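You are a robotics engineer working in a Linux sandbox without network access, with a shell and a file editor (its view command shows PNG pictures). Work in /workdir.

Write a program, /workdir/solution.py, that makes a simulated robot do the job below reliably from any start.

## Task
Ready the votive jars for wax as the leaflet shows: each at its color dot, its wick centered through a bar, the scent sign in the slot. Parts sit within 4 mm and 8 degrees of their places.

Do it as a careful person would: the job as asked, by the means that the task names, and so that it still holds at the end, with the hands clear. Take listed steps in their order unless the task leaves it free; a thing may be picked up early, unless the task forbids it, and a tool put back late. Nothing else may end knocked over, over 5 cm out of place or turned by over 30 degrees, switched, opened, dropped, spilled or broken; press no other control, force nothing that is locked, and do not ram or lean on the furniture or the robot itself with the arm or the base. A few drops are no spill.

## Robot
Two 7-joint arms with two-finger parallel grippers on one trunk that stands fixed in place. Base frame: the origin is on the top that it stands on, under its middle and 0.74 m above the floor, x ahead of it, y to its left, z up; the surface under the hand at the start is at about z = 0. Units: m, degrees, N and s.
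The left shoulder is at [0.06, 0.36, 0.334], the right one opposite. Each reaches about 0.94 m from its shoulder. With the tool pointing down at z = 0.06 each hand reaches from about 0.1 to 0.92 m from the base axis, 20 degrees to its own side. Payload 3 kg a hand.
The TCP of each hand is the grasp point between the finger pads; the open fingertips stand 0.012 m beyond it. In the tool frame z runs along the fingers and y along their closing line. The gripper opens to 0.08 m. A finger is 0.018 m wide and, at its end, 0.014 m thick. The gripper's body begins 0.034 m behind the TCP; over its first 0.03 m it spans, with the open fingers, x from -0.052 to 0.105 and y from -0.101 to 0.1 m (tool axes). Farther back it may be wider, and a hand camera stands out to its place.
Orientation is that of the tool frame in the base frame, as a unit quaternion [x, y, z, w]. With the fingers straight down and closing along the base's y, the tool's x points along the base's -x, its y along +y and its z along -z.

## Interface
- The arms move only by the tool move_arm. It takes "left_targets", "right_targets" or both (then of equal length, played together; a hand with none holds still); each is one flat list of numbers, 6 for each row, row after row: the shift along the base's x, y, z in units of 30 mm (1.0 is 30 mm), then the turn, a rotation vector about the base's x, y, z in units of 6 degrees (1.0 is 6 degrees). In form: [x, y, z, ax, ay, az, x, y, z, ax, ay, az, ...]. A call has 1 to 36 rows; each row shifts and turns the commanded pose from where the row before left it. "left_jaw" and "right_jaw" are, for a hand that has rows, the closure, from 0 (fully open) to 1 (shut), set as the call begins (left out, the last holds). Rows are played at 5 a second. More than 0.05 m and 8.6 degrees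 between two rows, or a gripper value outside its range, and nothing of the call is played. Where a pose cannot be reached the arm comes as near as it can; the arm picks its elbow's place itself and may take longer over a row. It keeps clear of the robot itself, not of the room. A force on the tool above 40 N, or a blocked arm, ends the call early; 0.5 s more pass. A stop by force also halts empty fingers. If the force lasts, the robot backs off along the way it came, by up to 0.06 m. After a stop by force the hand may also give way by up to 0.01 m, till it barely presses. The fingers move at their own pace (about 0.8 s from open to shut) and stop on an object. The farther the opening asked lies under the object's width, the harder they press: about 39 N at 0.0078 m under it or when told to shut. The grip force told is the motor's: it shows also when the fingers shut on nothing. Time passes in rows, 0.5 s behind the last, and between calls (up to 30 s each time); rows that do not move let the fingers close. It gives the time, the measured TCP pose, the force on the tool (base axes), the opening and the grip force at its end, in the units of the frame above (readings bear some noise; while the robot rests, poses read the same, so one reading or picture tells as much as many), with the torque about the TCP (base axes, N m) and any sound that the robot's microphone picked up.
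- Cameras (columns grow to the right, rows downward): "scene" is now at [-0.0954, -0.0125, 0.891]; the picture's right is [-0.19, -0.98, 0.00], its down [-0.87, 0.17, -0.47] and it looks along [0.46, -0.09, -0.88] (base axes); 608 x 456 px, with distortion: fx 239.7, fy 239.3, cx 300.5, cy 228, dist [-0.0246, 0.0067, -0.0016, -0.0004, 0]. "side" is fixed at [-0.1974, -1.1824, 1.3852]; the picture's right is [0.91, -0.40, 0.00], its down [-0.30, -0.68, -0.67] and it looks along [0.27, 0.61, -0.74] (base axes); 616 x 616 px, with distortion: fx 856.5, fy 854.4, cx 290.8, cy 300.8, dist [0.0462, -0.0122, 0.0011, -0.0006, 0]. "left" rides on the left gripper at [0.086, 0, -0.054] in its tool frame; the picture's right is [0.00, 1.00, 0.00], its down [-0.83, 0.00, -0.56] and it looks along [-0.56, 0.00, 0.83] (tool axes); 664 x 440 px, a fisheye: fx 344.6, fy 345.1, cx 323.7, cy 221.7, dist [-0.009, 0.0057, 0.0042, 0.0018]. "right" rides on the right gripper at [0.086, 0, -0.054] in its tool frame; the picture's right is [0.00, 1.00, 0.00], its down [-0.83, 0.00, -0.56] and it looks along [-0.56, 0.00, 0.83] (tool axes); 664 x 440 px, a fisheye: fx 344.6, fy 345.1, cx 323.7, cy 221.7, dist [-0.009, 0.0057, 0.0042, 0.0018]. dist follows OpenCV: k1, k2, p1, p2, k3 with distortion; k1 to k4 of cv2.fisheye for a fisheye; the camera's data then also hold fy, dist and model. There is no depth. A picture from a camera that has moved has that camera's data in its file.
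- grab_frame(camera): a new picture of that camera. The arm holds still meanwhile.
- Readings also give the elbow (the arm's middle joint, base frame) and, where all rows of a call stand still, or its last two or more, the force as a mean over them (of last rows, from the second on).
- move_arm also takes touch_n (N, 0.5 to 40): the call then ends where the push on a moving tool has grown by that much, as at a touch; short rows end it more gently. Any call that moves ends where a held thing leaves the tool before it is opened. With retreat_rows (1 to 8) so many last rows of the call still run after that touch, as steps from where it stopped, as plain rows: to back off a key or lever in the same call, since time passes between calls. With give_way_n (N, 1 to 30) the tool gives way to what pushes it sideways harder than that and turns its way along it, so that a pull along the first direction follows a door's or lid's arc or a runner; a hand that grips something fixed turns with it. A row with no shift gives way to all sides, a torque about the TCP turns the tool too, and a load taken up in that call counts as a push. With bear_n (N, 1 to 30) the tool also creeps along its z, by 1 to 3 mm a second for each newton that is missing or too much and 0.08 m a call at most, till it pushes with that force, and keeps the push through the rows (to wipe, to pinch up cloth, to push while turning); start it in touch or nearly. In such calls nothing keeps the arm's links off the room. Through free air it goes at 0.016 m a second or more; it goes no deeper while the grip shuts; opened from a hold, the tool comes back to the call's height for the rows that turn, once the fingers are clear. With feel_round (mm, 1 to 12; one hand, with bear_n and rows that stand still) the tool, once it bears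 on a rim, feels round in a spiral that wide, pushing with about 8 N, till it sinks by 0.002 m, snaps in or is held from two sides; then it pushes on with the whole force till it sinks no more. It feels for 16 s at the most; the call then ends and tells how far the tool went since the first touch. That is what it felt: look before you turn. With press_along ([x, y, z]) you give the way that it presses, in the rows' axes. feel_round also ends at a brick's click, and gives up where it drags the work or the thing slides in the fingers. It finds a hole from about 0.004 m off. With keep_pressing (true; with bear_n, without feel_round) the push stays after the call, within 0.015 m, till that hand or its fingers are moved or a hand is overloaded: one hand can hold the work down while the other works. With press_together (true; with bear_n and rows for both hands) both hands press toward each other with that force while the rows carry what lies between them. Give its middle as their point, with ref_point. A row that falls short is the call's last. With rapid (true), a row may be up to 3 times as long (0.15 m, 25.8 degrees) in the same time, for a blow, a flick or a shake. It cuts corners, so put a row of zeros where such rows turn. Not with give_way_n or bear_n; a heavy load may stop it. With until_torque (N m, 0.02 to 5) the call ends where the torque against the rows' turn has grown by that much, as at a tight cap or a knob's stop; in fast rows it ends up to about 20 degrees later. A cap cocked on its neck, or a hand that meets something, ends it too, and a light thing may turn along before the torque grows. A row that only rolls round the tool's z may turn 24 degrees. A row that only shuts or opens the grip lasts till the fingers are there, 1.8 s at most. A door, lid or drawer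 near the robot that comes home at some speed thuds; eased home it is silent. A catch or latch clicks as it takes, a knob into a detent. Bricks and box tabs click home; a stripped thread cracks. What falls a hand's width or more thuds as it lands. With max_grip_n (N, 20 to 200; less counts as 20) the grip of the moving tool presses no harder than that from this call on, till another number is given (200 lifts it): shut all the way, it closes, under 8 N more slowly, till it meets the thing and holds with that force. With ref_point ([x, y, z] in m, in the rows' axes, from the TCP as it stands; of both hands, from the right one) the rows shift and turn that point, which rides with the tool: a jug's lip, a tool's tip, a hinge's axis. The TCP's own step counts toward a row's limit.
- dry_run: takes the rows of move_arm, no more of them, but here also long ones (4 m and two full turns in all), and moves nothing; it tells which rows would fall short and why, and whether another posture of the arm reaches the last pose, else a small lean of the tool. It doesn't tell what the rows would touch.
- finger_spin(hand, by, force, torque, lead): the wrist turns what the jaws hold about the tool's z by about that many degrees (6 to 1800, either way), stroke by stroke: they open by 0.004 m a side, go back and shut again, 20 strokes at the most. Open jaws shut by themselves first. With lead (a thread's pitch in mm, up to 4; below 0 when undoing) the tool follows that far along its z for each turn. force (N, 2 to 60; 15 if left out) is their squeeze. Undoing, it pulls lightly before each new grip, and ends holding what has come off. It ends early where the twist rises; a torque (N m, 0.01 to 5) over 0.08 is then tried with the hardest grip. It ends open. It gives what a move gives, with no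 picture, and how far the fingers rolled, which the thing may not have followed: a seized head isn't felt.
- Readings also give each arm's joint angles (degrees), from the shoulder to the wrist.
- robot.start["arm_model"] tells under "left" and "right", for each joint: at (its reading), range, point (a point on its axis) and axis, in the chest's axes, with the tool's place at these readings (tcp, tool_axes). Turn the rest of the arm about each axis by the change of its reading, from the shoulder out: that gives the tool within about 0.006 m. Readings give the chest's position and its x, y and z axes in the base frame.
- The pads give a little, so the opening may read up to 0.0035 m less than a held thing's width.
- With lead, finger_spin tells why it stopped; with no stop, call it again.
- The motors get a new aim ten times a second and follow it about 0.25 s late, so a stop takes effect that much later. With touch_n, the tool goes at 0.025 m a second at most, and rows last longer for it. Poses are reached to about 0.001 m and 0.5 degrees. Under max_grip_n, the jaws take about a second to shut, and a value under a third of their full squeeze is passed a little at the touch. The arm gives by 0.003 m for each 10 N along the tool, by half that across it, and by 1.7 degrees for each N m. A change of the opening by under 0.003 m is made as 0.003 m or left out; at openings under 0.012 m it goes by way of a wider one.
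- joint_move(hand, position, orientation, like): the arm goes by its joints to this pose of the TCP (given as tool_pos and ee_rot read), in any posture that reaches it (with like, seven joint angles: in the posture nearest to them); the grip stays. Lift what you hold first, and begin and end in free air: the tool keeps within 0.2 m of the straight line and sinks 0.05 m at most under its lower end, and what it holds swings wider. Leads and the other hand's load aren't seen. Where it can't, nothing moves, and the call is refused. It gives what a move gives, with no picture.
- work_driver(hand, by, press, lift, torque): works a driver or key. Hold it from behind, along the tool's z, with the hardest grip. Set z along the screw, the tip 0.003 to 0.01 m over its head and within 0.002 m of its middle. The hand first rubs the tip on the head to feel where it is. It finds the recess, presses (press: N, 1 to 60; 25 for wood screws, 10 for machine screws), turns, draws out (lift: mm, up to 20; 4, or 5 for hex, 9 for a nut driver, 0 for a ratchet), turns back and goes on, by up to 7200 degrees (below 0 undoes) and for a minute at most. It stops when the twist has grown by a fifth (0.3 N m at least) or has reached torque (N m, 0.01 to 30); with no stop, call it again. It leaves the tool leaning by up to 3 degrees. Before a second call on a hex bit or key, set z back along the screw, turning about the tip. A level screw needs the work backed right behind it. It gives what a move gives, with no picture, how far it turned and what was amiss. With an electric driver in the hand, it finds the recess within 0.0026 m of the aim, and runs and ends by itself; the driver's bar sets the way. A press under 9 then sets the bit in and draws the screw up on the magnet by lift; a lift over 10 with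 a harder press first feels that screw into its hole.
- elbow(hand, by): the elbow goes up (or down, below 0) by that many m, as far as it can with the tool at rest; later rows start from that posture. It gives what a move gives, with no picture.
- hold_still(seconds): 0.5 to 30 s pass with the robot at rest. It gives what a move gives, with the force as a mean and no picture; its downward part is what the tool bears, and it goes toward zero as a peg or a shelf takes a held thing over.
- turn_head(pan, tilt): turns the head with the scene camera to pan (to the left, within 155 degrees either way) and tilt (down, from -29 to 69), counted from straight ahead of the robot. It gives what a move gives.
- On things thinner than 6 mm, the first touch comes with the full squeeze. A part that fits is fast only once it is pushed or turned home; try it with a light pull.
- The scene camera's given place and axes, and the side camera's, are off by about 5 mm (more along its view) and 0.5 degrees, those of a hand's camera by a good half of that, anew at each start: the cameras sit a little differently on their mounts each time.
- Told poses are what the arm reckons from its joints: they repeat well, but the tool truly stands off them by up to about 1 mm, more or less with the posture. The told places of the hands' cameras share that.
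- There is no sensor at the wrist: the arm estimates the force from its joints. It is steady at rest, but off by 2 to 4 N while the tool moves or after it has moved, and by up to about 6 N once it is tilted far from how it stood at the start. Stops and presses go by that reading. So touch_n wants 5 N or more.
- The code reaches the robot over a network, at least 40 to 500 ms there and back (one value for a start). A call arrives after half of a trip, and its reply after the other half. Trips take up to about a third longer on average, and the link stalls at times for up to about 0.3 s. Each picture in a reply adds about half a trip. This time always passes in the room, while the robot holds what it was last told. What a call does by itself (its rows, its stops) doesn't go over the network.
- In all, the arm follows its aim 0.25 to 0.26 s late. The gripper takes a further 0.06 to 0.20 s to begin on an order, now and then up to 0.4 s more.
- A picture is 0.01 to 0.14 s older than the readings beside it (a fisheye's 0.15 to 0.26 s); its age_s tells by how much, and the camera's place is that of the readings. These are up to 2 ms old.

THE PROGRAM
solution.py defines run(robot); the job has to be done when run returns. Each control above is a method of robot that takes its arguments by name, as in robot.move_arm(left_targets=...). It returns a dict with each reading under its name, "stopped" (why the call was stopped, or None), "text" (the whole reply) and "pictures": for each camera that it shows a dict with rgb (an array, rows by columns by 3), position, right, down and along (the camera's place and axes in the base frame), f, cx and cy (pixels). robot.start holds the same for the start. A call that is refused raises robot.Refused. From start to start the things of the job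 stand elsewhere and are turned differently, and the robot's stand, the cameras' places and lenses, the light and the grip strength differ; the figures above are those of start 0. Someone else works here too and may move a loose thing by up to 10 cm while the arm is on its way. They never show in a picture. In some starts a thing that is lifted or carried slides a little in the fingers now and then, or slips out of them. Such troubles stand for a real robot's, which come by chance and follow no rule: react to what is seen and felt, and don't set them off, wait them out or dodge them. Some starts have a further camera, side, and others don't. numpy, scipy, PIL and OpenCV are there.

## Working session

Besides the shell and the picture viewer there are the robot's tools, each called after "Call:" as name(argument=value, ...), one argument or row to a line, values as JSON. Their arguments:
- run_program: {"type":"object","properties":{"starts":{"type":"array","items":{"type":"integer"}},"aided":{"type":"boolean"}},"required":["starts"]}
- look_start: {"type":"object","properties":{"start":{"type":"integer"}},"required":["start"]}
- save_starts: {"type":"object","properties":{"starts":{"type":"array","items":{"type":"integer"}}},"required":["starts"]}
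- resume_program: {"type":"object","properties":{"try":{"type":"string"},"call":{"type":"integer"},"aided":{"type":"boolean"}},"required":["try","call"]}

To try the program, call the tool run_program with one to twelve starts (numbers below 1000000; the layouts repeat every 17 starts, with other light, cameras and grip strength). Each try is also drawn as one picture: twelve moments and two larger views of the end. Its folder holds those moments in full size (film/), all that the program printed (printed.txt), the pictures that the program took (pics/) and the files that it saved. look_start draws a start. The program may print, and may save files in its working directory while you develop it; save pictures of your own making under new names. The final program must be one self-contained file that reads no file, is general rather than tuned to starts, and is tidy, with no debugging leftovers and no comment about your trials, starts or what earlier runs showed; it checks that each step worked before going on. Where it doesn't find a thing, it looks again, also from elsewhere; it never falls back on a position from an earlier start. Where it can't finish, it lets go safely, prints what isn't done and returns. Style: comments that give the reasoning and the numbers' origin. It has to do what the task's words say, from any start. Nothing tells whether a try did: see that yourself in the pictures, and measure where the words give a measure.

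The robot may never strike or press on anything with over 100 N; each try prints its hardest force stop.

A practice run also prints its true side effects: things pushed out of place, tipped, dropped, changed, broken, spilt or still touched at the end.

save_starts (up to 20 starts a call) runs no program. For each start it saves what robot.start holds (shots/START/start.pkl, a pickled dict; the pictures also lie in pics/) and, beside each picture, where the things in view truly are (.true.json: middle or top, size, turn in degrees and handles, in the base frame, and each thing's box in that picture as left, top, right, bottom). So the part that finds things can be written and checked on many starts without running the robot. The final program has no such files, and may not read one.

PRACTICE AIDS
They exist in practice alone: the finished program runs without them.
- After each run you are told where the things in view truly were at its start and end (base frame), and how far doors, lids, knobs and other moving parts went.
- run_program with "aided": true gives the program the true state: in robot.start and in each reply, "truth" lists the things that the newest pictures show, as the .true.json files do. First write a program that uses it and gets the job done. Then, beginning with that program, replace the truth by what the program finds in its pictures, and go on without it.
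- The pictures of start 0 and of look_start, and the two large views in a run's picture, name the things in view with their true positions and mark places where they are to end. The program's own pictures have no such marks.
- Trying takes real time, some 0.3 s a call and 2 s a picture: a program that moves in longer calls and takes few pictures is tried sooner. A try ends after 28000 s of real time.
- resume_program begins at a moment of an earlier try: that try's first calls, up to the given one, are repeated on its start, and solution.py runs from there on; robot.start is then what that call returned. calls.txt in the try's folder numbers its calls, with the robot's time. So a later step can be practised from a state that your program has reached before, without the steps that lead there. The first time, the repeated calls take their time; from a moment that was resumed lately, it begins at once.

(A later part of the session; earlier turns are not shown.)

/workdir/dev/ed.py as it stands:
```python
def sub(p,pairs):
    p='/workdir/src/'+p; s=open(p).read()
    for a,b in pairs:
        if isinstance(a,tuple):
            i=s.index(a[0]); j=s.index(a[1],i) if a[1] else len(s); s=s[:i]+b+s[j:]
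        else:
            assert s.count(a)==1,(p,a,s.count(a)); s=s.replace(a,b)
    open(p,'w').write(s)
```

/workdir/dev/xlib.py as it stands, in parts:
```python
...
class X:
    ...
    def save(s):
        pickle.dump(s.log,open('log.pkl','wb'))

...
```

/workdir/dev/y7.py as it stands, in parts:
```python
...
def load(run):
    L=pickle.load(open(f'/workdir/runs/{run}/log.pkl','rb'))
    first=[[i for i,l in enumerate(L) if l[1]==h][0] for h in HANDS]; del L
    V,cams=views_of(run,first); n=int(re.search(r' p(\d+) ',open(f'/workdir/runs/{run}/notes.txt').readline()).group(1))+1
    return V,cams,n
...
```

View /workdir/runs/036_start106/film.png

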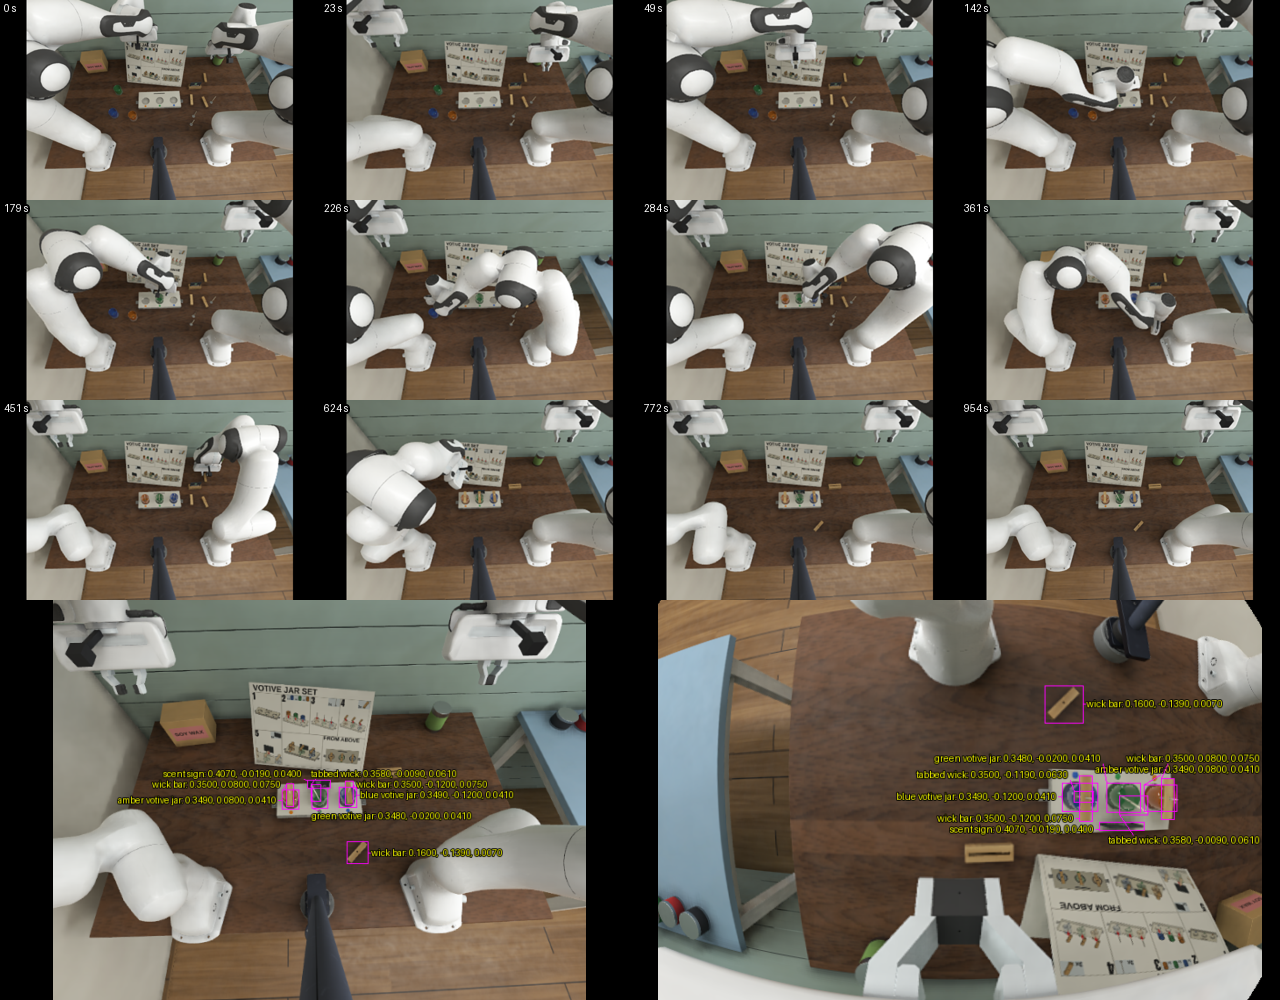

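```bash
cd /workdir; python3 -c "
from PIL import Image
import glob
fs=sorted(glob.glob('runs/036_start106/film/*.png'))
ims=[Image.open(f) for f in [fs[7],fs[8],fs[9],fs[10]]]
print([i.size for i in ims])
w,h=ims[0].size
m=Image.new('RGB',(2*w,2*h))
for k,i in enumerate(ims): m.paste(i,((k%2)*w,(k//2)*h))
m.save('v/m.png')
"; ls runs/036_start106/pics | head -8; ls runs/036_start106/pics | tail -4; cat runs/036_start106/pics/$(ls runs/036_start106/pics | grep json | tail -1); cat dev/build.sh; cat dev/e7.py; ls dev
```

```text
[(640, 400), (640, 400), (640, 400), (640, 400)]
000_left.json
000_left.png
000_right.json
000_right.png
000_scene.json
000_scene.png
000_side.json
000_side.png
566_right.json
566_right.png
570_right.json
570_right.png
{"position": [0.3283, -0.131, 0.2219], "right": [-0.9603, 0.2789, -0.0009], "down": [0.23, 0.7934, 0.5636], "along": [0.1579, 0.541, -0.8261], "f": 344.6, "cx": 323.7, "cy": 221.7, "fy": 345.1, "dist": [-0.009, 0.0057, 0.0042, 0.0018], "model": "fisheye", "age_s": 0.223}#!/bin/bash
cd /workdir; cat src/*.py dev/spy.py dev/e7.py > solution.py; python3 -c "import solution"
SPY=None; NOTES=[]
def fmt(x):
    if isinstance(x,Thing): return x.shape.name+' '+true_err(SPY.truth,x.shape,x.pose)
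    if isinstance(x,Fit): return f's{x.sharp:.2f}c{x.colour:.2f}n{x.points}'
    if isinstance(x,np.ndarray) and x.shape==(4,4): return str(np.round(np.r_[x[:3,3]*1000,Rotation.from_matrix(x[:3,:3]).as_rotvec(degrees=True)],1))
    if isinstance(x,np.ndarray): return str(np.round(x,4))
    return str(x)
def note(*a):
    NOTES.append(f"[{SPY.calls} p{len(SPY.log)-1} {SPY.last['clock']:.0f}s cpu{time.process_time():.0f}] "+' '.join(fmt(x) for x in a).replace('  ',' ').replace('  ',' '))
    SPY.tag=str(a[0])
def run(robot):
    global SPY,JOB
    np.set_printoptions(suppress=True,linewidth=200)
    SPY=Spy(robot); JOB=job=Job(SPY)
    try:
        try: job.work()
        except Trouble as e: note('TROUBLE final',e)
        note('END',[s.name for s in job.open_seats()])
        job.stand_clear()
    finally:
        open('notes.txt','w').write('\n'.join(NOTES)+'\n')
        pickle.dump(SPY.log,open('log.pkl','wb'))
b1.py
b2.py
b3.py
b4.py
build.sh
c1.py
e1.py
e10.py
e2.py
e3.py
e4.py
e5.py
e6.py
e7.py
e8.py
e9.py
ed.py
final.py
final_v9.py
g0.py
g1.py
g2.py
g3.py
g4.py
h1.py
h2.pkl
h2.py
h3.py
h4.py
lint.py
logm.py
logm2.py
m1.py
mont.py
off.py
p1.py
p2.py
p3.py
p4.py
p5.py
p6.py
p7.py
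pl.py
q1.py
q2.py
q3.py
s1.py
s2.py
s3.py
s4.py
s5.py
s6.py
spy.py
sum.py
t1.py
t2.py
t3.py
t4.py
t5.py
t6.py
t7.py
t8.py
vis0.py
w1.py
w2.py
xlib.py
y1.py
y10.py
y11.py
y12.py
y2.py
y3.py
y3b.py
y4.pkl
y4.py
y5.py
y6.py
y7.py
y8.py
y9.py
z1.py
z2.pkl
z2.py
z3.py
```

View /workdir/v/m.png

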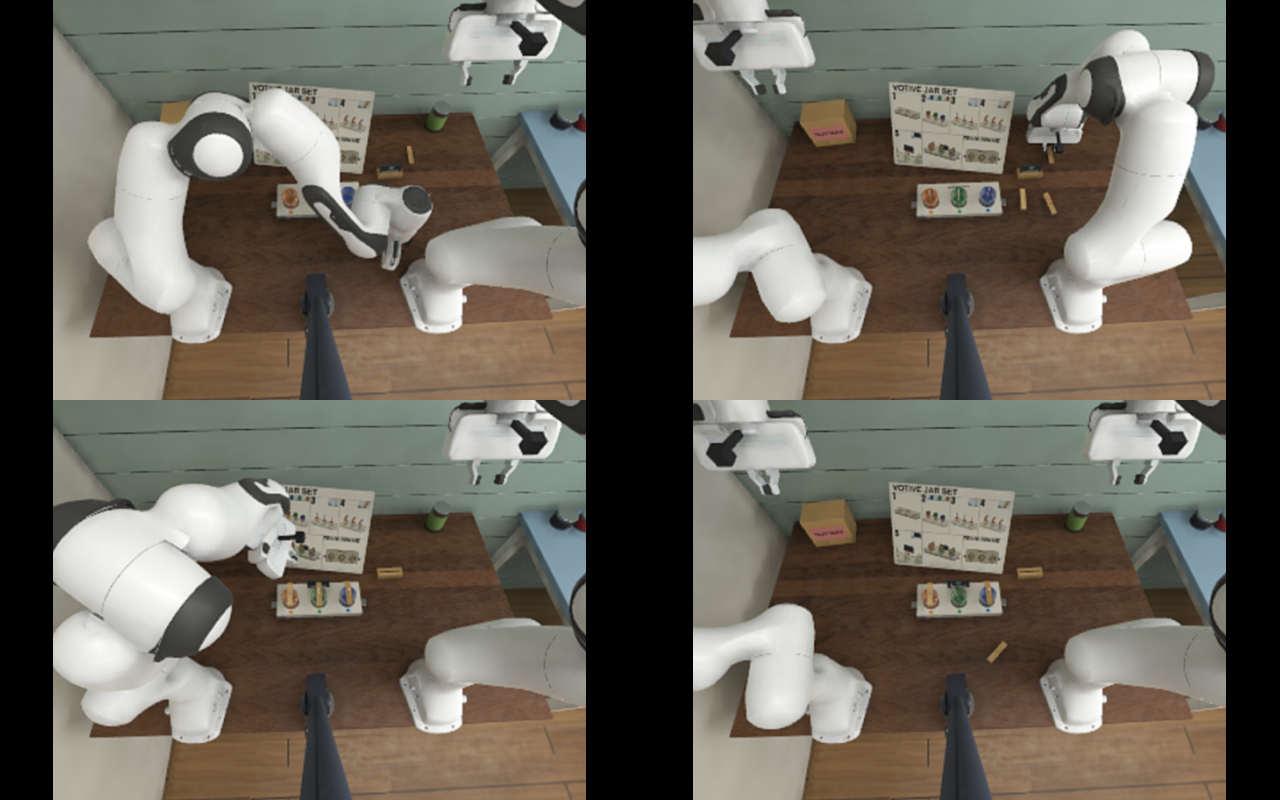

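```bash
cd /workdir; awk '$2>=560 && $2<=860' runs/036_start106/calls.txt | awk '{printf "%s:%s:%s  ", $1,$2,substr($4,1,4)}' | fold -w 200; echo; ls runs/036_start106/pics | grep png | tail -52 | tr '\n' ' '; cat dev/spy.py; cat dev/m1.py
```

```text
322:561.2:move  323:562.5:hold  324:562.8:grab  325:565.5:move  326:567.3:move  327:568.4:move  328:569.7:hold  329:570.0:grab  330:571.1:dry_  331:575.2:move  332:576.2:move  333:577.5:hold  334:577.
9:grab  335:580.2:move  336:581.3:move  337:583.1:move  338:584.1:move  339:585.0:move  340:586.2:move  341:587.9:move  342:588.8:move  343:589.8:move  344:590.9:move  345:592.9:move  346:593.8:move  
347:595.0:move  348:596.1:move  349:598.0:move  350:598.9:move  351:600.0:move  352:601.2:move  353:603.0:move  354:604.0:move  355:605.1:move  356:606.3:move  357:608.3:move  358:609.9:move  359:611.
7:move  360:613.4:move  361:614.9:move  362:616.7:move  363:617.9:hold  364:618.2:grab  365:618.9:dry_  366:624.3:move  367:625.6:hold  368:625.9:grab  369:626.4:dry_  370:629.7:move  371:631.0:hold  
372:631.2:grab  373:632.0:dry_  374:637.5:move  375:638.8:hold  376:639.1:grab  377:648.7:dry_  378:653.3:move  379:653.5:dry_  380:654.8:hold  381:655.0:grab  382:658.0:move  383:659.3:hold  384:659.
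5:grab  385:662.3:move  386:664.7:move  387:666.0:hold  388:666.2:grab  389:667.0:dry_  390:670.5:move  391:671.8:hold  392:672.0:grab  393:673.6:move  394:674.7:move  395:676.1:move  396:678.3:move  
397:680.3:move  398:681.6:hold  399:681.8:grab  400:684.9:dry_  401:687.6:move  402:687.8:dry_  403:689.1:hold  404:689.6:grab  405:690.8:move  406:691.4:dry_  407:692.5:move  408:693.7:hold  409:694.
0:grab  410:694.5:dry_  411:698.7:move  412:699.9:hold  413:700.2:grab  414:700.7:dry_  415:703.5:move  416:704.7:hold  417:705.0:grab  418:705.7:dry_  419:709.6:move  420:710.9:hold  421:711.1:grab  
422:722.5:dry_  423:723.0:dry_  424:723.4:dry_  425:723.9:dry_  426:724.2:dry_  427:724.6:dry_  428:724.9:dry_  429:725.3:dry_  430:725.6:dry_  431:726.0:dry_  432:726.3:dry_  433:726.6:dry_  434:727.
0:dry_  435:727.3:dry_  436:727.7:dry_  437:733.4:move  438:734.7:hold  439:735.0:grab  440:735.5:dry_  441:735.8:dry_  442:736.1:dry_  443:736.4:dry_  444:736.7:dry_  445:737.0:dry_  446:737.4:dry_  
447:737.6:dry_  448:737.9:dry_  449:738.2:dry_  450:738.6:dry_  451:738.9:dry_  452:739.2:dry_  453:739.5:dry_  454:739.8:dry_  455:740.0:dry_  456:740.3:dry_  457:740.6:dry_  458:741.0:dry_  459:741.
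3:dry_  460:741.6:dry_  461:741.9:dry_  462:742.1:dry_  463:742.4:dry_  464:742.7:dry_  465:743.0:dry_  466:743.3:dry_  467:743.6:dry_  468:743.9:dry_  469:744.2:dry_  470:744.5:dry_  471:744.8:dry_  
472:745.1:dry_  473:745.4:dry_  474:745.7:dry_  475:746.0:dry_  476:746.7:dry_  477:754.0:move  478:755.3:hold  479:755.5:grab  480:756.1:dry_  481:760.6:move  482:761.8:hold  483:762.1:grab  484:762.
5:dry_  485:764.8:move  486:766.1:hold  487:766.3:grab  488:766.8:dry_  489:768.3:move  490:769.6:hold  491:769.8:grab  492:770.3:dry_  493:772.4:move  494:772.8:dry_  495:777.7:move  496:779.0:hold  
497:779.2:grab  498:779.7:dry_  499:784.2:move  500:785.5:hold  501:785.8:grab  502:786.2:dry_  503:788.5:move  504:789.8:hold  505:790.0:grab  506:790.5:dry_  507:792.1:move  508:793.3:hold  509:793.
6:grab  510:799.9:dry_  511:802.4:move  512:803.7:hold  513:804.0:grab  514:804.5:dry_  515:808.1:move  516:809.4:hold  517:809.6:grab  518:810.1:dry_  519:812.3:move  520:813.6:hold  521:813.9:grab  
522:814.5:dry_  523:817.3:move  524:818.5:hold  525:818.8:grab  526:842.5:dry_  527:845.8:move  528:846.1:dry_  529:850.6:move  530:859.8:dry_  
249_left.png 254_left.png 258_left.png 263_left.png 267_left.png 275_left.png 282_right.png 286_right.png 291_right.png 295_right.png 302_right.png 308_right.png 311_right.png 315_right.png 319_right.png 327_right.png 334_left.png 337_left.png 342_left.png 346_left.png 353_left.png 358_left.png 362_left.png 367_left.png 372_left.png 403_left.png 408_left.png 412_left.png 416_left.png 421_left.png 425_left.png 429_left.png 433_left.png 440_left.png 445_left.png 451_left.png 455_left.png 459_left.png 463_left.png 482_left.png 522_left.png 526_left.png 530_left.png 534_left.png 541_right.png 545_right.png 549_right.png 553_right.png 557_right.png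 561_right.png 566_right.png 570_right.png 

import pickle, time
class Spy:
    def __init__(s, robot): s.r=robot; s.start=robot.start; s.log=[]; s.last=robot.start; s.truth=[]; s.tag=''; s.calls=0; s.held=None; s.Refused=robot.Refused
    def watch(s,h):
        arm=JOB.bench.arms[HANDS.index(h)]
        if not arm.load: s.held=None; return
        key=KEYS.get(arm.load.shape.name,arm.load.shape.name.split()[0]); T=[t for t in s.truth if key in t['name']]
        if not T: note('TRUE load not in view'); return
        t=min(T,key=lambda t:norm(arm.pose[:3,3]-t['centre'])); q=apply(inverse(arm.pose),np.array(t['centre']))
        if s.held is not None and norm(q-s.held)>0.0018: note('TRUE slide',key,np.round(arm.pose[:3,:3]@(q-s.held)*1000,1),'tilt',t['tilt'],'at',np.array(t['centre']))
        s.held=q
    def __getattr__(s, name):
        f=getattr(s.r,name)
        def g(**kw):
            r=f(**kw); s.calls+=1
            if name=='grab_frame':
                s.truth=r.get('truth') or []
                s.log.append((s.tag,kw['camera'],r['pictures'][kw['camera']],dict({k:v for k,v in s.last.items() if k not in('pictures','text')},truth=s.truth)))
                s.watch(kw['camera'])
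            elif name!='dry_run': s.last=r
            return r
        return g
KEYS={'wick':'tabbed','bar':'wick bar','sign':'scent sign','oil tin':'tin','wax box':'soy','sign block':'block'}
def true_err(truth,shape,pose):
    key=KEYS.get(shape.name,shape.name.split()[0]); T=[t for t in truth if key in t['name']]
    if not T: return '(no truth)'
    c=apply(pose,(0.0965,0,.133) if shape is LEAFLET else (0,0,0.007) if shape is BAR else shape.middle); t=min(T,key=lambda t:norm(c-t['centre']))
    return f"err{np.round((c-t['centre'])*1000,1)}"+('' if shape.is_round else f" y{wrap(heading(pose[:3,0])-t['yaw'],90):.1f}")+f" t{angle_between(pose[:3,2],UP):.0f}/{t['tilt']}"
import pickle,sys,numpy as np,cv2
run=sys.argv[1]; idx=[int(a) for a in sys.argv[2:]]
L=pickle.load(open(f'/workdir/runs/{run}/log.pkl','rb'))
ims=[]
for i in idx:
    im=np.ascontiguousarray(L[i][2]['rgb']).copy(); cv2.putText(im,str(i),(5,25),0,0.8,(255,0,0),2); ims.append(im)
while len(ims)%2: ims.append(ims[0]*0)
m=np.vstack([np.hstack(ims[k:k+2]) for k in range(0,len(ims),2)])
cv2.imwrite('/workdir/v/m.png',m[:,:,::-1])
```

```bash
cd /workdir; cat src/30_shapes.py
```

```text
# ----------------------------------------------------------------------------
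# The things' shapes, measured from close pictures. Each has its origin under its middle.
# ----------------------------------------------------------------------------

COLOURS = ("amber", "green", "blue")
TRAY_TOP, RECESS_FLOOR, RECESS_SPACING = 0.022, 0.010, 0.100
DOT_X, SLOT_X, SLOT_FLOOR = -0.0413, 0.0583, 0.010     # from the recesses, away from the robot
JAR_RADIUS, JAR_HEIGHT, JAR_FLOOR = 0.027, 0.062, 0.008
WICK_HEIGHT, WICK_RADIUS, TAB_RADIUS = 0.090, 0.0016, 0.010
BAR_LENGTH, BAR_WIDTH, BAR_HEIGHT, BAR_NOTCH = 0.084, 0.018, 0.014, 0.004
SIGN_LENGTH, SIGN_THICKNESS, SIGN_HEIGHT, SIGN_IN_BLOCK = 0.080, 0.005, 0.060, 0.008
SIGN_FACING = turn("z", -90)                            # as it stands in the slot
UP = np.array([0.0, 0.0, 1.0])

# An outline is a stack of edge points, each with these six rows. An edge shows where just
# one of its two faces looks at the camera. The thing's colour is expected at INSET inside it.
POINT, TANGENT, FACE, OTHER_FACE, OUTWARD, INSET = range(6)


def rectangle(xs, ys):
    return np.array([(xs[i], ys[j], 0) for i, j in ((0, 0), (1, 0), (1, 1), (0, 1))], float)


def border(corners, spacing):
    """Points along a counterclockwise polygon, with its direction and outward normal."""
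    for start, end in zip(corners, np.roll(corners, -1, 0)):
        count, along = math.ceil(norm(end - start) / spacing), unit(end - start)
        for share in (np.arange(count) + 0.5) / count:
            yield start + share * (end - start), along, np.cross(along, UP)


def prism(corners, zs, spacing, inset):
    edges = [(point + z * UP, along, side, cap, side + cap, inset * UP)
             for point, along, side in border(corners, spacing)
             for z, cap in zip(zs, (-UP, UP))]
    sides = np.cross(unit(np.roll(corners, -1, 0) - corners), UP)
    count = int((zs[1] - zs[0]) / spacing)
    edges += [(corner + (zs[0] + (zs[1] - zs[0]) * (i + 0.5) / count) * UP, UP, before, after,
               before + after, inset * UP)
              for corner, before, after in zip(corners, np.roll(sides, 1, 0), sides)
              for i in range(count)]
    return np.array(edges)


def mark(corners, z, spacing, inset):
    """The border of a hole or a print in a face that looks up."""
    return np.array([(point + z * UP, along, UP, 0 * UP, -side, inset * UP)
                     for point, along, side in border(corners, spacing)])


def moved(outline, pose):
    result = outline.copy()
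    result[:, :INSET] = outline[:, :INSET] @ pose[:3, :3].T
    result[:, POINT] += pose[:3, 3]
    return result


# A way of lying on the table: the pose, the turn after which it looks the same (0: any),
# how many regrips it is from the usual way, and a point that then shows the thing's colour.
Rest = collections.namedtuple("Rest", "pose period steps spot", defaults=[0, None])
# A way of holding: the tool's pose in the thing's frame, the width held, and a cost.
Grip = collections.namedtuple("Grip", "pose width cost")
PAD = np.array([(x, 0, z) for x in np.linspace(-0.008, 0.008, 17)
                for z in np.linspace(-0.005, 0.011, 17)])


class Shape:
    """What room a kind of thing takes, what it looks like, and how it lies and is held.

    It is sought at patches of spot_colour that are at most spot_size across. Turned about
    its z by any multiple of symmetry (degrees), it is the same thing.
    """

    def __init__(self, name, colour, solids, outline, rests=(), spot_size=0.0, symmetry=360,
                 spot_colour=None):
        self.name, self.colour, self.solids = name, colour, solids
        self.outline = np.concatenate(outline)
        self.middle = solids[0].pose[:3, 3]
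        self.rests = [rest._replace(spot=apply(rest.pose, rest.spot or self.middle))
                      for rest in rests]
        self.spot_size, self.spot_colour = spot_size, spot_colour or colour
        self.is_round = symmetry < 90
        self.spins = np.array([turn("z", angle) for angle in range(0, 360, symmetry)])
        self.spin_costs = np.zeros(len(self.spins))
        self.grips = []

    def add_grips(self, frame, width, cost, backs, step=15):
        """Grips that close along the frame's y, coming from all round it.

        The TCP stays back from the frame's origin by one of backs. A grip costs the more, the
        less the pads cover, the more it leans from the upright, and the less the camera sees.
        """
        grips = []
        for angle, back in itertools.product(range(step - 180, 181, step), backs):
            pose = frame @ turn("y", angle) @ pose_of(axes=TOOL_DOWN) @ shift(z=-back)
            pad = apply(pose, PAD)
            cover = np.mean(np.min([solid.distance(pad) for solid in self.solids], 0) < 0)
            if cover and clearance(pose[None], HAND_BODY, self.solids, 0.01)[0] > 0.004:
                shown = share_in_view(apply(inverse(pose), self.outline[::4, POINT]), width)
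                grips.append((pose, cover, cost + (min(abs(angle), 90) / 60) ** 2
                              + 3 * max(0, 0.5 - shown)))
        most = max(cover for _, cover, _ in grips)
        self.grips += [Grip(pose, width, price + 0.6 * (1 - cover / most))
                       for pose, cover, price in grips if cover > 0.22 * most]

    def nearest(self, pose, reference):
        """Of the poses that are the same thing, the one turned least from the reference."""
        relative = pose[:3, :3].T @ reference[:3, :3]
        angle = heading((relative[0, 0] + relative[1, 1], relative[1, 0] - relative[0, 1]))
        step = 360 / len(self.spins)
        return pose @ turn("z", angle if self.is_round else step * round(angle / step))

    def error(self, pose, goal):
        """Distance of the middle and angle between two poses of it."""
        return (norm(apply(pose, self.middle) - apply(goal, self.middle)),
                apart(pose, self.nearest(goal, pose))[1])

    def rest_of(self, pose):
        """The way of lying that is nearest to a pose, told by how its axes stand to the upright."""
        def unlikeness(rest):
            sides = 0 if self.is_round else norm(np.abs(pose[2, :2]) - np.abs(rest.pose[2, :2]))
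            return sides + abs(pose[2, 2] - rest.pose[2, 2]) + rest.steps * 1e-3

        return min(self.rests, key=unlikeness)


def jar_shape(colour):
    # The glass looks grey toward its outline, so its colour is sought well inside.
    # Its rim is a lighter ring, whose two borders are edges without a change of colour.
    outline = [prism(ring(36) * JAR_RADIUS, (0, JAR_HEIGHT), 0.008, 0.008),
               mark(ring(36) * JAR_RADIUS, JAR_HEIGHT, 1, 0),
               mark(ring(36) * 0.024, JAR_HEIGHT, 1, 0)]
    rests = [Rest(np.eye(4), 0), Rest(shift(z=JAR_RADIUS) @ turn("y", 90), 360, 1),
             Rest(shift(z=JAR_HEIGHT) @ turn("y", 180), 0, 2)]
    jar = Shape(f"{colour} jar", colour, [cylinder(JAR_RADIUS, (0, JAR_HEIGHT))], outline,
                rests, 0.075, 15)
    jar.add_grips(shift(z=JAR_HEIGHT - 0.012), 2 * JAR_RADIUS, 0, [0])
    jar.add_grips(shift(z=0.012), 2 * JAR_RADIUS, 0.5, [0])
    return jar


def wick_shape():
    # The stem's foot is hidden in a collar on the tab.
    stem = prism(ring(10) * WICK_RADIUS, (0.008, WICK_HEIGHT), 0.005, WICK_RADIUS)
    outline = [stem[stem[:, POINT, 2] > 0.009], prism(ring(20) * TAB_RADIUS, (0, 0.001), 1, 0.003)]
    # Lying, it rests on its tab's rim and its tip.
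    lean = math.degrees(math.asin((TAB_RADIUS - WICK_RADIUS) / WICK_HEIGHT))
    rests = [Rest(np.eye(4), 0, 0, (0, 0, 0)),
             Rest(shift(z=TAB_RADIUS) @ turn("y", 90 + lean), 360, 1)]
    solids = [cylinder(WICK_RADIUS, (0, WICK_HEIGHT)), cylinder(TAB_RADIUS, (0, 0.001))]
    wick = Shape("wick", "pale", solids, outline, rests, 0.03, 15)
    wick.add_grips(shift(z=WICK_HEIGHT - 0.009), 2 * WICK_RADIUS, 0, [0])
    # A lying wick is 3 to 8 mm off the table, so only the fingers' very ends get round it.
    for z, cost in ((0.048, 1), (0.024, 1.5), (0.068, 1.5)):
        wick.add_grips(shift(z=z), 2 * WICK_RADIUS, cost, np.arange(0.009, 0.016, 0.0015), step=10)
    return wick


def bar_shape():
    half, foot, notch = BAR_LENGTH / 2, 0.030, 0.0275
    profile = np.array([(-half, 0), (-foot, 0), (-notch, BAR_NOTCH), (notch, BAR_NOTCH),
                        (foot, 0), (half, 0), (half, BAR_HEIGHT), (-half, BAR_HEIGHT)])
    body = prism(np.pad(profile, ((0, 0), (0, 1))), (-BAR_WIDTH / 2, BAR_WIDTH / 2), 0.0045, 0.004)
    # The hole is 5 mm wide on top, and sunk to 12 mm underneath.
    outline = [moved(body, turn("x", 90)), mark(ring(12) * 0.0025, BAR_HEIGHT, 1, 0.002),
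               moved(mark(ring(16) * 0.006, -BAR_NOTCH, 1, 0.002), turn("x", 180))]
    rests = [Rest(np.eye(4), 180), Rest(shift(z=half) @ turn("y", 90), 360, 1),
             Rest(shift(z=BAR_WIDTH / 2) @ turn("x", 90), 360, 2),
             Rest(shift(z=BAR_HEIGHT) @ turn("x", 180), 180, 2)]
    ys = (-BAR_WIDTH / 2, BAR_WIDTH / 2)
    solids = [box((-half, half), ys, (BAR_NOTCH, BAR_HEIGHT))]
    solids += [box((side * foot, side * half), ys, (0, BAR_NOTCH)) for side in (-1, 1)]
    bar = Shape("bar", "tan", solids, outline, rests, 0.045, 180)
    for x in (0, -0.014, 0.014, -0.026, 0.026, -0.036, 0.036):
        # Held by its top 4 mm only, it has little to spare if it slides.
        for cost, backs in ((0, [0.004, 0.0095]), (0.9, [0.0125])):
            bar.add_grips(shift(x, 0, 0.009), BAR_WIDTH, cost + 15 * abs(x), backs)
    for x, side in itertools.product((-0.034, 0.034), (-90, 90)):
        bar.add_grips(shift(x, 0, BAR_HEIGHT / 2) @ turn("x", side), BAR_HEIGHT, 1, [0.003, 0.008])
    return bar


def plain_box(name, colour, size, spacing, inset, spot_size, other_rests=()):
    xs, ys, zs = (-size[0] / 2, size[0] / 2), (-size[1] / 2, size[1] / 2), (0, size[2])
    return Shape(name, colour, [box(xs, ys, zs)], [prism(rectangle(xs, ys), zs, spacing, inset)],
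                 [Rest(np.eye(4), 180), *other_rests], spot_size, 180)


def sign_shape():
    fallen = [Rest(shift(z=SIGN_LENGTH / 2) @ turn("y", 90), 360, 1),
              Rest(shift(z=SIGN_THICKNESS / 2) @ turn("x", -90), 180, 2),
              Rest(shift(z=SIGN_HEIGHT) @ turn("y", 180), 180, 2)]
    sign = plain_box("sign", "dark", (SIGN_LENGTH, SIGN_THICKNESS, SIGN_HEIGHT), 0.004, 0.002, 0.08,
                     fallen)
    # Both faces bear the print. Still, the one that was in front stays there if that is easy.
    sign.spin_costs[1] = 1.2
    # The hand's camera has it edge-on. Only its short edges then tell where it is, so these
    # get more points, and a grip costs more if it doesn't show one of the lower two.
    short = sign.outline[np.abs(sign.outline[:, TANGENT, 1]) > 0.9]
    sign.outline = np.vstack([sign.outline] + [moved(short, shift(y=y)) for y in (-4e-4, 4e-4)])
    for x in (0, -0.022, 0.022, -0.031, 0.031):
        sign.add_grips(shift(x, 0, SIGN_HEIGHT), SIGN_THICKNESS, 10 * abs(x),
                       [-0.003, 0.001, 0.004])
    for index, grip in enumerate(sign.grips):
        foot = (math.copysign(SIGN_LENGTH / 2, grip.pose[0, 0]), 0, 0)
        beyond = (grip.pose @ CAMERA_MOUNT)[0, 3] / foot[0] > 1.4
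        if not (beyond and share_in_view(apply(inverse(grip.pose), [foot]), grip.width)):
            sign.grips[index] = grip._replace(cost=grip.cost + 1.2)
    # Lying flat, it is taken across its long edges with the fingers' very ends.
    for x, side in itertools.product((0.018, 0.03), (-90, 90)):
        sign.add_grips(shift(x, 0, SIGN_HEIGHT / 2) @ turn("x", side), SIGN_HEIGHT, 1.5,
                       np.arange(0.0105, 0.015, 0.001), step=10)
    return sign


def tray_shape():
    xs, ys = (-0.0522, 0.0747), (-0.150, 0.150)
    body = prism(rectangle(xs, ys), (0, TRAY_TOP), 0.008, 0.004)
    # The foot's edge lies in the tray's own shadow; only the top's edges are sharp.
    outline = [body[body[:, OTHER_FACE, 2] > 0.5],
               mark(rectangle((SLOT_X - 0.00315, SLOT_X + 0.00315), (-0.041, 0.041)),
                    TRAY_TOP, 0.005, 0.003)]
    outline += [mark(ring(16) * 0.007 + (DOT_X, i * RECESS_SPACING, 0), TRAY_TOP, 1, 0.002)
                for i in (-1, 0, 1)]
    lugs = box((-0.011, 0.011), (-0.169, 0.169), (0, 0.005))
    return Shape("tray", "cream", [box(xs, ys, (0, TRAY_TOP)), lugs], outline,
                 [Rest(np.eye(4), 360, 0, (DOT_X, 0, TRAY_TOP))], 0.02, spot_colour="dot")


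def leaflet_shape():
    """A board that leans back at 60 degrees from its origin, on a foot and a prop."""
    lean, xs, ys = turn("y", -60.2), (0, 0.305), (-0.21, 0.21)
    board = prism(rectangle(xs, ys), (-0.004, 0), 0.015, 0.004)
    solids = [box(xs, ys, (-0.05, 0)).at(lean), box((0.002, 0.195), ys, (0, 0.006)),
              box((0.1, 0.195), ys, (0, 0.17))]
    return Shape("leaflet", "cream", solids, [moved(board[board[:, OTHER_FACE, 2] > 0.5], lean)])


JARS = {colour: jar_shape(colour) for colour in COLOURS}
JAR_WALL = [box((0.024, JAR_RADIUS), (-0.008, 0.008), (0, JAR_HEIGHT)).at(turn("z", angle))
            for angle in range(0, 360, 30)]
WICK, BAR, SIGN = wick_shape(), bar_shape(), sign_shape()
TRAY, LEAFLET = tray_shape(), leaflet_shape()
BLOCK = plain_box("sign block", "tan", (0.094, 0.032, 0.026), 0.005, 0.004, 0.06)
WAX_BOX = plain_box("wax box", "tan", (0.16, 0.10, 0.14), 0.012, 0.006, 0.2)
TIN = Shape("oil tin", "olive", [cylinder(0.035, (0, 0.11))],
            [prism(ring(24) * 0.035, (0, 0.11), 0.01, 0.016)], [Rest(np.eye(4), 0)], 0.1)
```

```bash
cd /workdir; cat > dev/m2.py <<'E'
import sys,glob,numpy as np,cv2
run=sys.argv[1]; ims=[]
for i in sys.argv[2:]:
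    f=[f for f in glob.glob(f'/workdir/runs/{run}/pics/{int(i):03d}_*.png')][0]
    im=cv2.imread(f); cv2.putText(im,f.split('/')[-1],(5,25),0,0.7,(0,0,255),2); ims.append(im)
while len(ims)%2: ims.append(ims[0]*0)
cv2.imwrite('/workdir/v/m.png',np.vstack([np.hstack(ims[k:k+2]) for k in range(0,len(ims),2)]))
E
python3 dev/m2.py 036_start106 408 412 416 421 425 440
```

```text
(no output)
```

View /workdir/v/m.png

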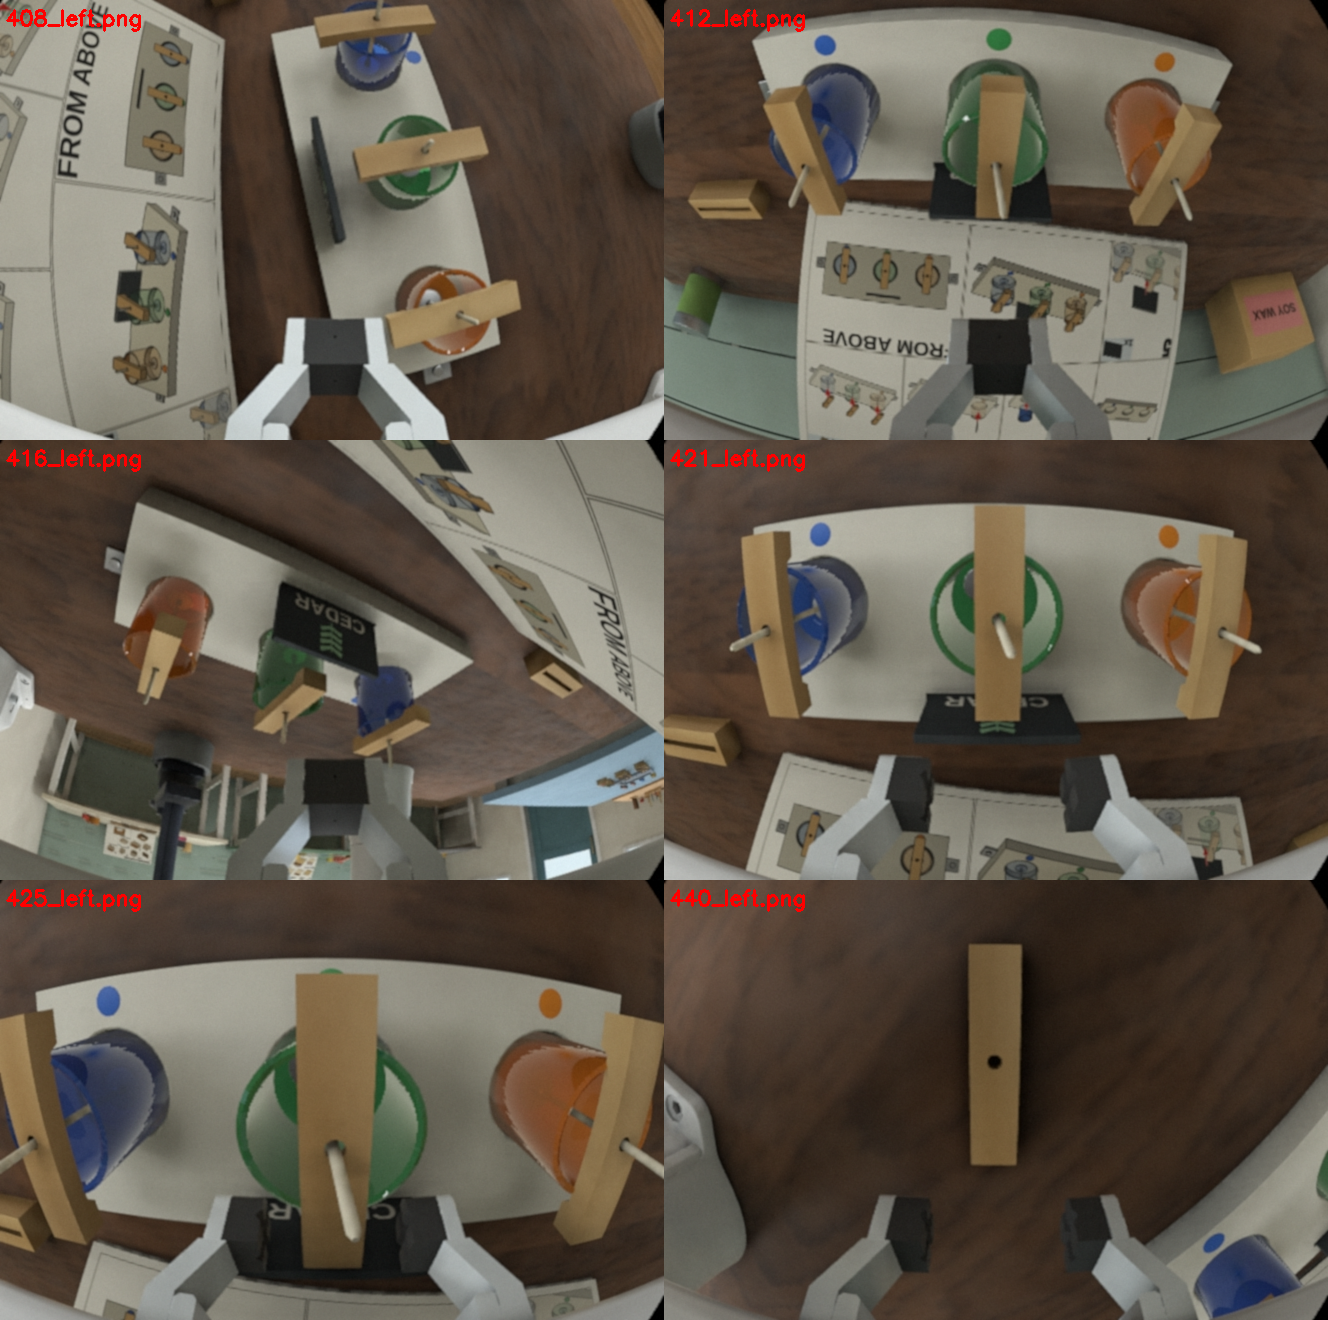

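```bash
cd /workdir; ls runs/036_start106/pics | grep png | tr '\n' ' '; python3 - <<'E'
import json,glob
for f in sorted(glob.glob('/workdir/runs/036_start106/pics/*.json')):
    n=int(f.split('/')[-1][:3])
    if 160<n<330:
        d=json.load(open(f)); print(f.split('/')[-1], d['position'])
E
```

```text
000_left.png 000_right.png 000_scene.png 000_side.png 011_right.png 016_right.png 021_right.png 025_right.png 030_right.png 035_right.png 039_right.png 044_right.png 052_left.png 057_left.png 061_left.png 066_left.png 071_left.png 076_left.png 081_left.png 087_left.png 091_left.png 095_left.png 100_left.png 108_left.png 114_left.png 119_left.png 124_left.png 129_left.png 136_right.png 140_right.png 148_right.png 151_right.png 156_right.png 160_right.png 168_right.png 173_right.png 177_right.png 181_right.png 186_right.png 194_right.png 202_left.png 205_left.png 210_left.png 214_left.png 223_left.png 228_left.png 232_left.png 236_left.png 240_left.png 249_left.png 254_left.png 258_left.png 263_left.png 267_left.png 275_left.png 282_right.png 286_right.png 291_right.png 295_right.png 302_right.png 308_right.png 311_right.png 315_right.png 319_right.png 327_right.png 334_left.png 337_left.png 342_left.png 346_left.png 353_left.png 358_left.png 362_left.png 367_left.png 372_left.png 403_left.png 408_left.png 412_left.png 416_left.png 421_left.png 425_left.png 429_left.png 433_left.png 440_left.png 445_left.png 451_left.png 455_left.png 459_left.png 463_left.png 482_left.png 522_left.png 526_left.png 530_left.png 534_left.png 541_right.png 545_right.png 549_right.png 553_right.png 557_right.png 561_right.png 566_right.png 570_right.png 168_right.json [0.2943, 0.066, 0.1828]
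173_right.json [0.2031, 0.278, 0.1738]
177_right.json [0.1913, 0.2746, 0.1267]
181_right.json [0.1911, 0.2751, 0.1356]
186_right.json [0.3012, -0.1695, 0.1584]
194_right.json [0.3105, -0.1605, 0.1849]
202_left.json [0.1798, -0.2802, 0.2033]
205_left.json [0.1704, -0.2863, 0.1555]
210_left.json [0.1702, -0.2858, 0.1656]
214_left.json [0.2908, 0.0442, 0.2378]
223_left.json [0.3029, 0.0511, 0.2213]
228_left.json [0.1934, -0.144, 0.1849]
232_left.json [0.1943, -0.1445, 0.1342]
236_left.json [0.1941, -0.1444, 0.1437]
240_left.json [0.3718, -0.0382, 0.2168]
249_left.json [0.3706, -0.039, 0.2032]
254_left.json [0.366, -0.2763, 0.1272]
258_left.json [0.3576, -0.3007, 0.0839]
263_left.json [0.3574, -0.3007, 0.0939]
267_left.json [0.4002, 0.0669, 0.1654]
275_left.json [0.4121, 0.0881, 0.1457]
282_right.json [0.519, -0.3905, 0.1423]
286_right.json [0.5056, -0.3875, 0.0946]
291_right.json [0.5057, -0.3872, 0.1042]
295_right.json [0.3082, -0.1208, 0.2081]
302_right.json [0.3198, -0.1212, 0.2077]
308_right.json [0.3174, -0.3511, 0.1541]
311_right.json [0.2922, -0.3564, 0.111]
315_right.json [0.292, -0.3561, 0.1212]
319_right.json [0.3087, -0.0198, 0.2239]
327_right.json [0.3336, -0.0187, 0.2227]
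```

```bash
cd /workdir; python3 dev/m2.py 036_start106 228 236 240 249 319 327
```

```text
(no output)
```

View /workdir/v/m.png

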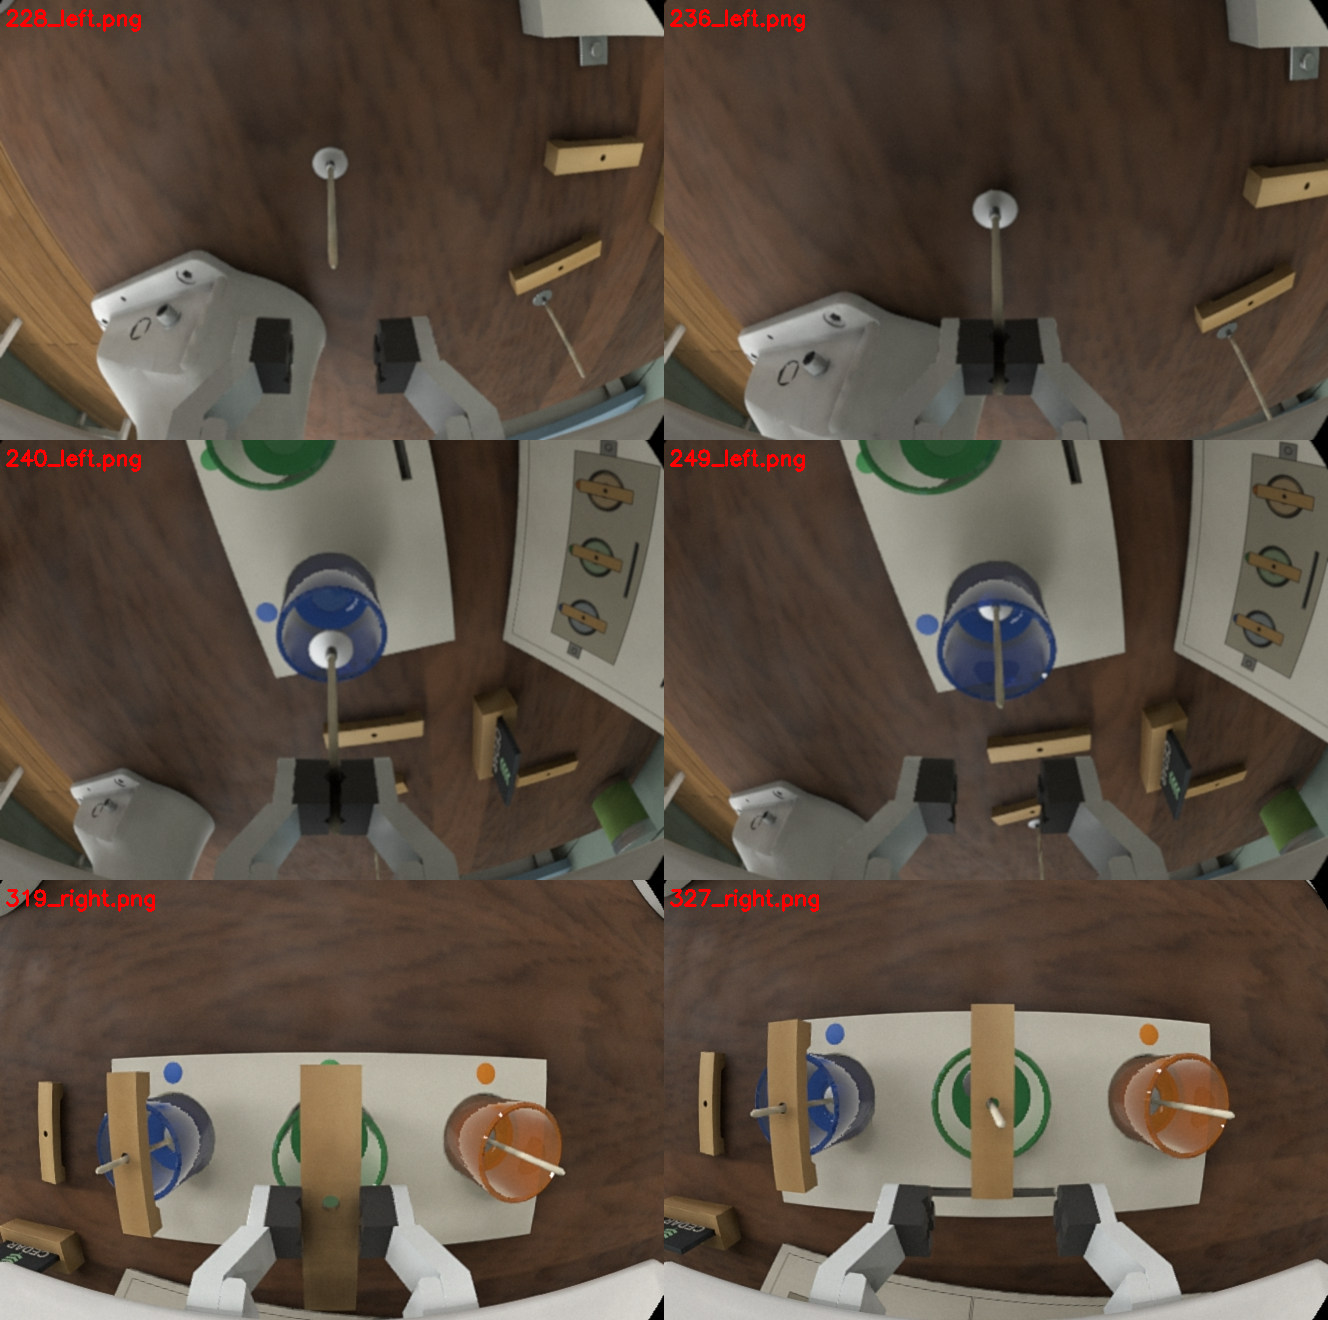

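```bash
cd /workdir; python3 dev/m2.py 036_start106 258 263 267 275 295 302
```

```text
(no output)
```

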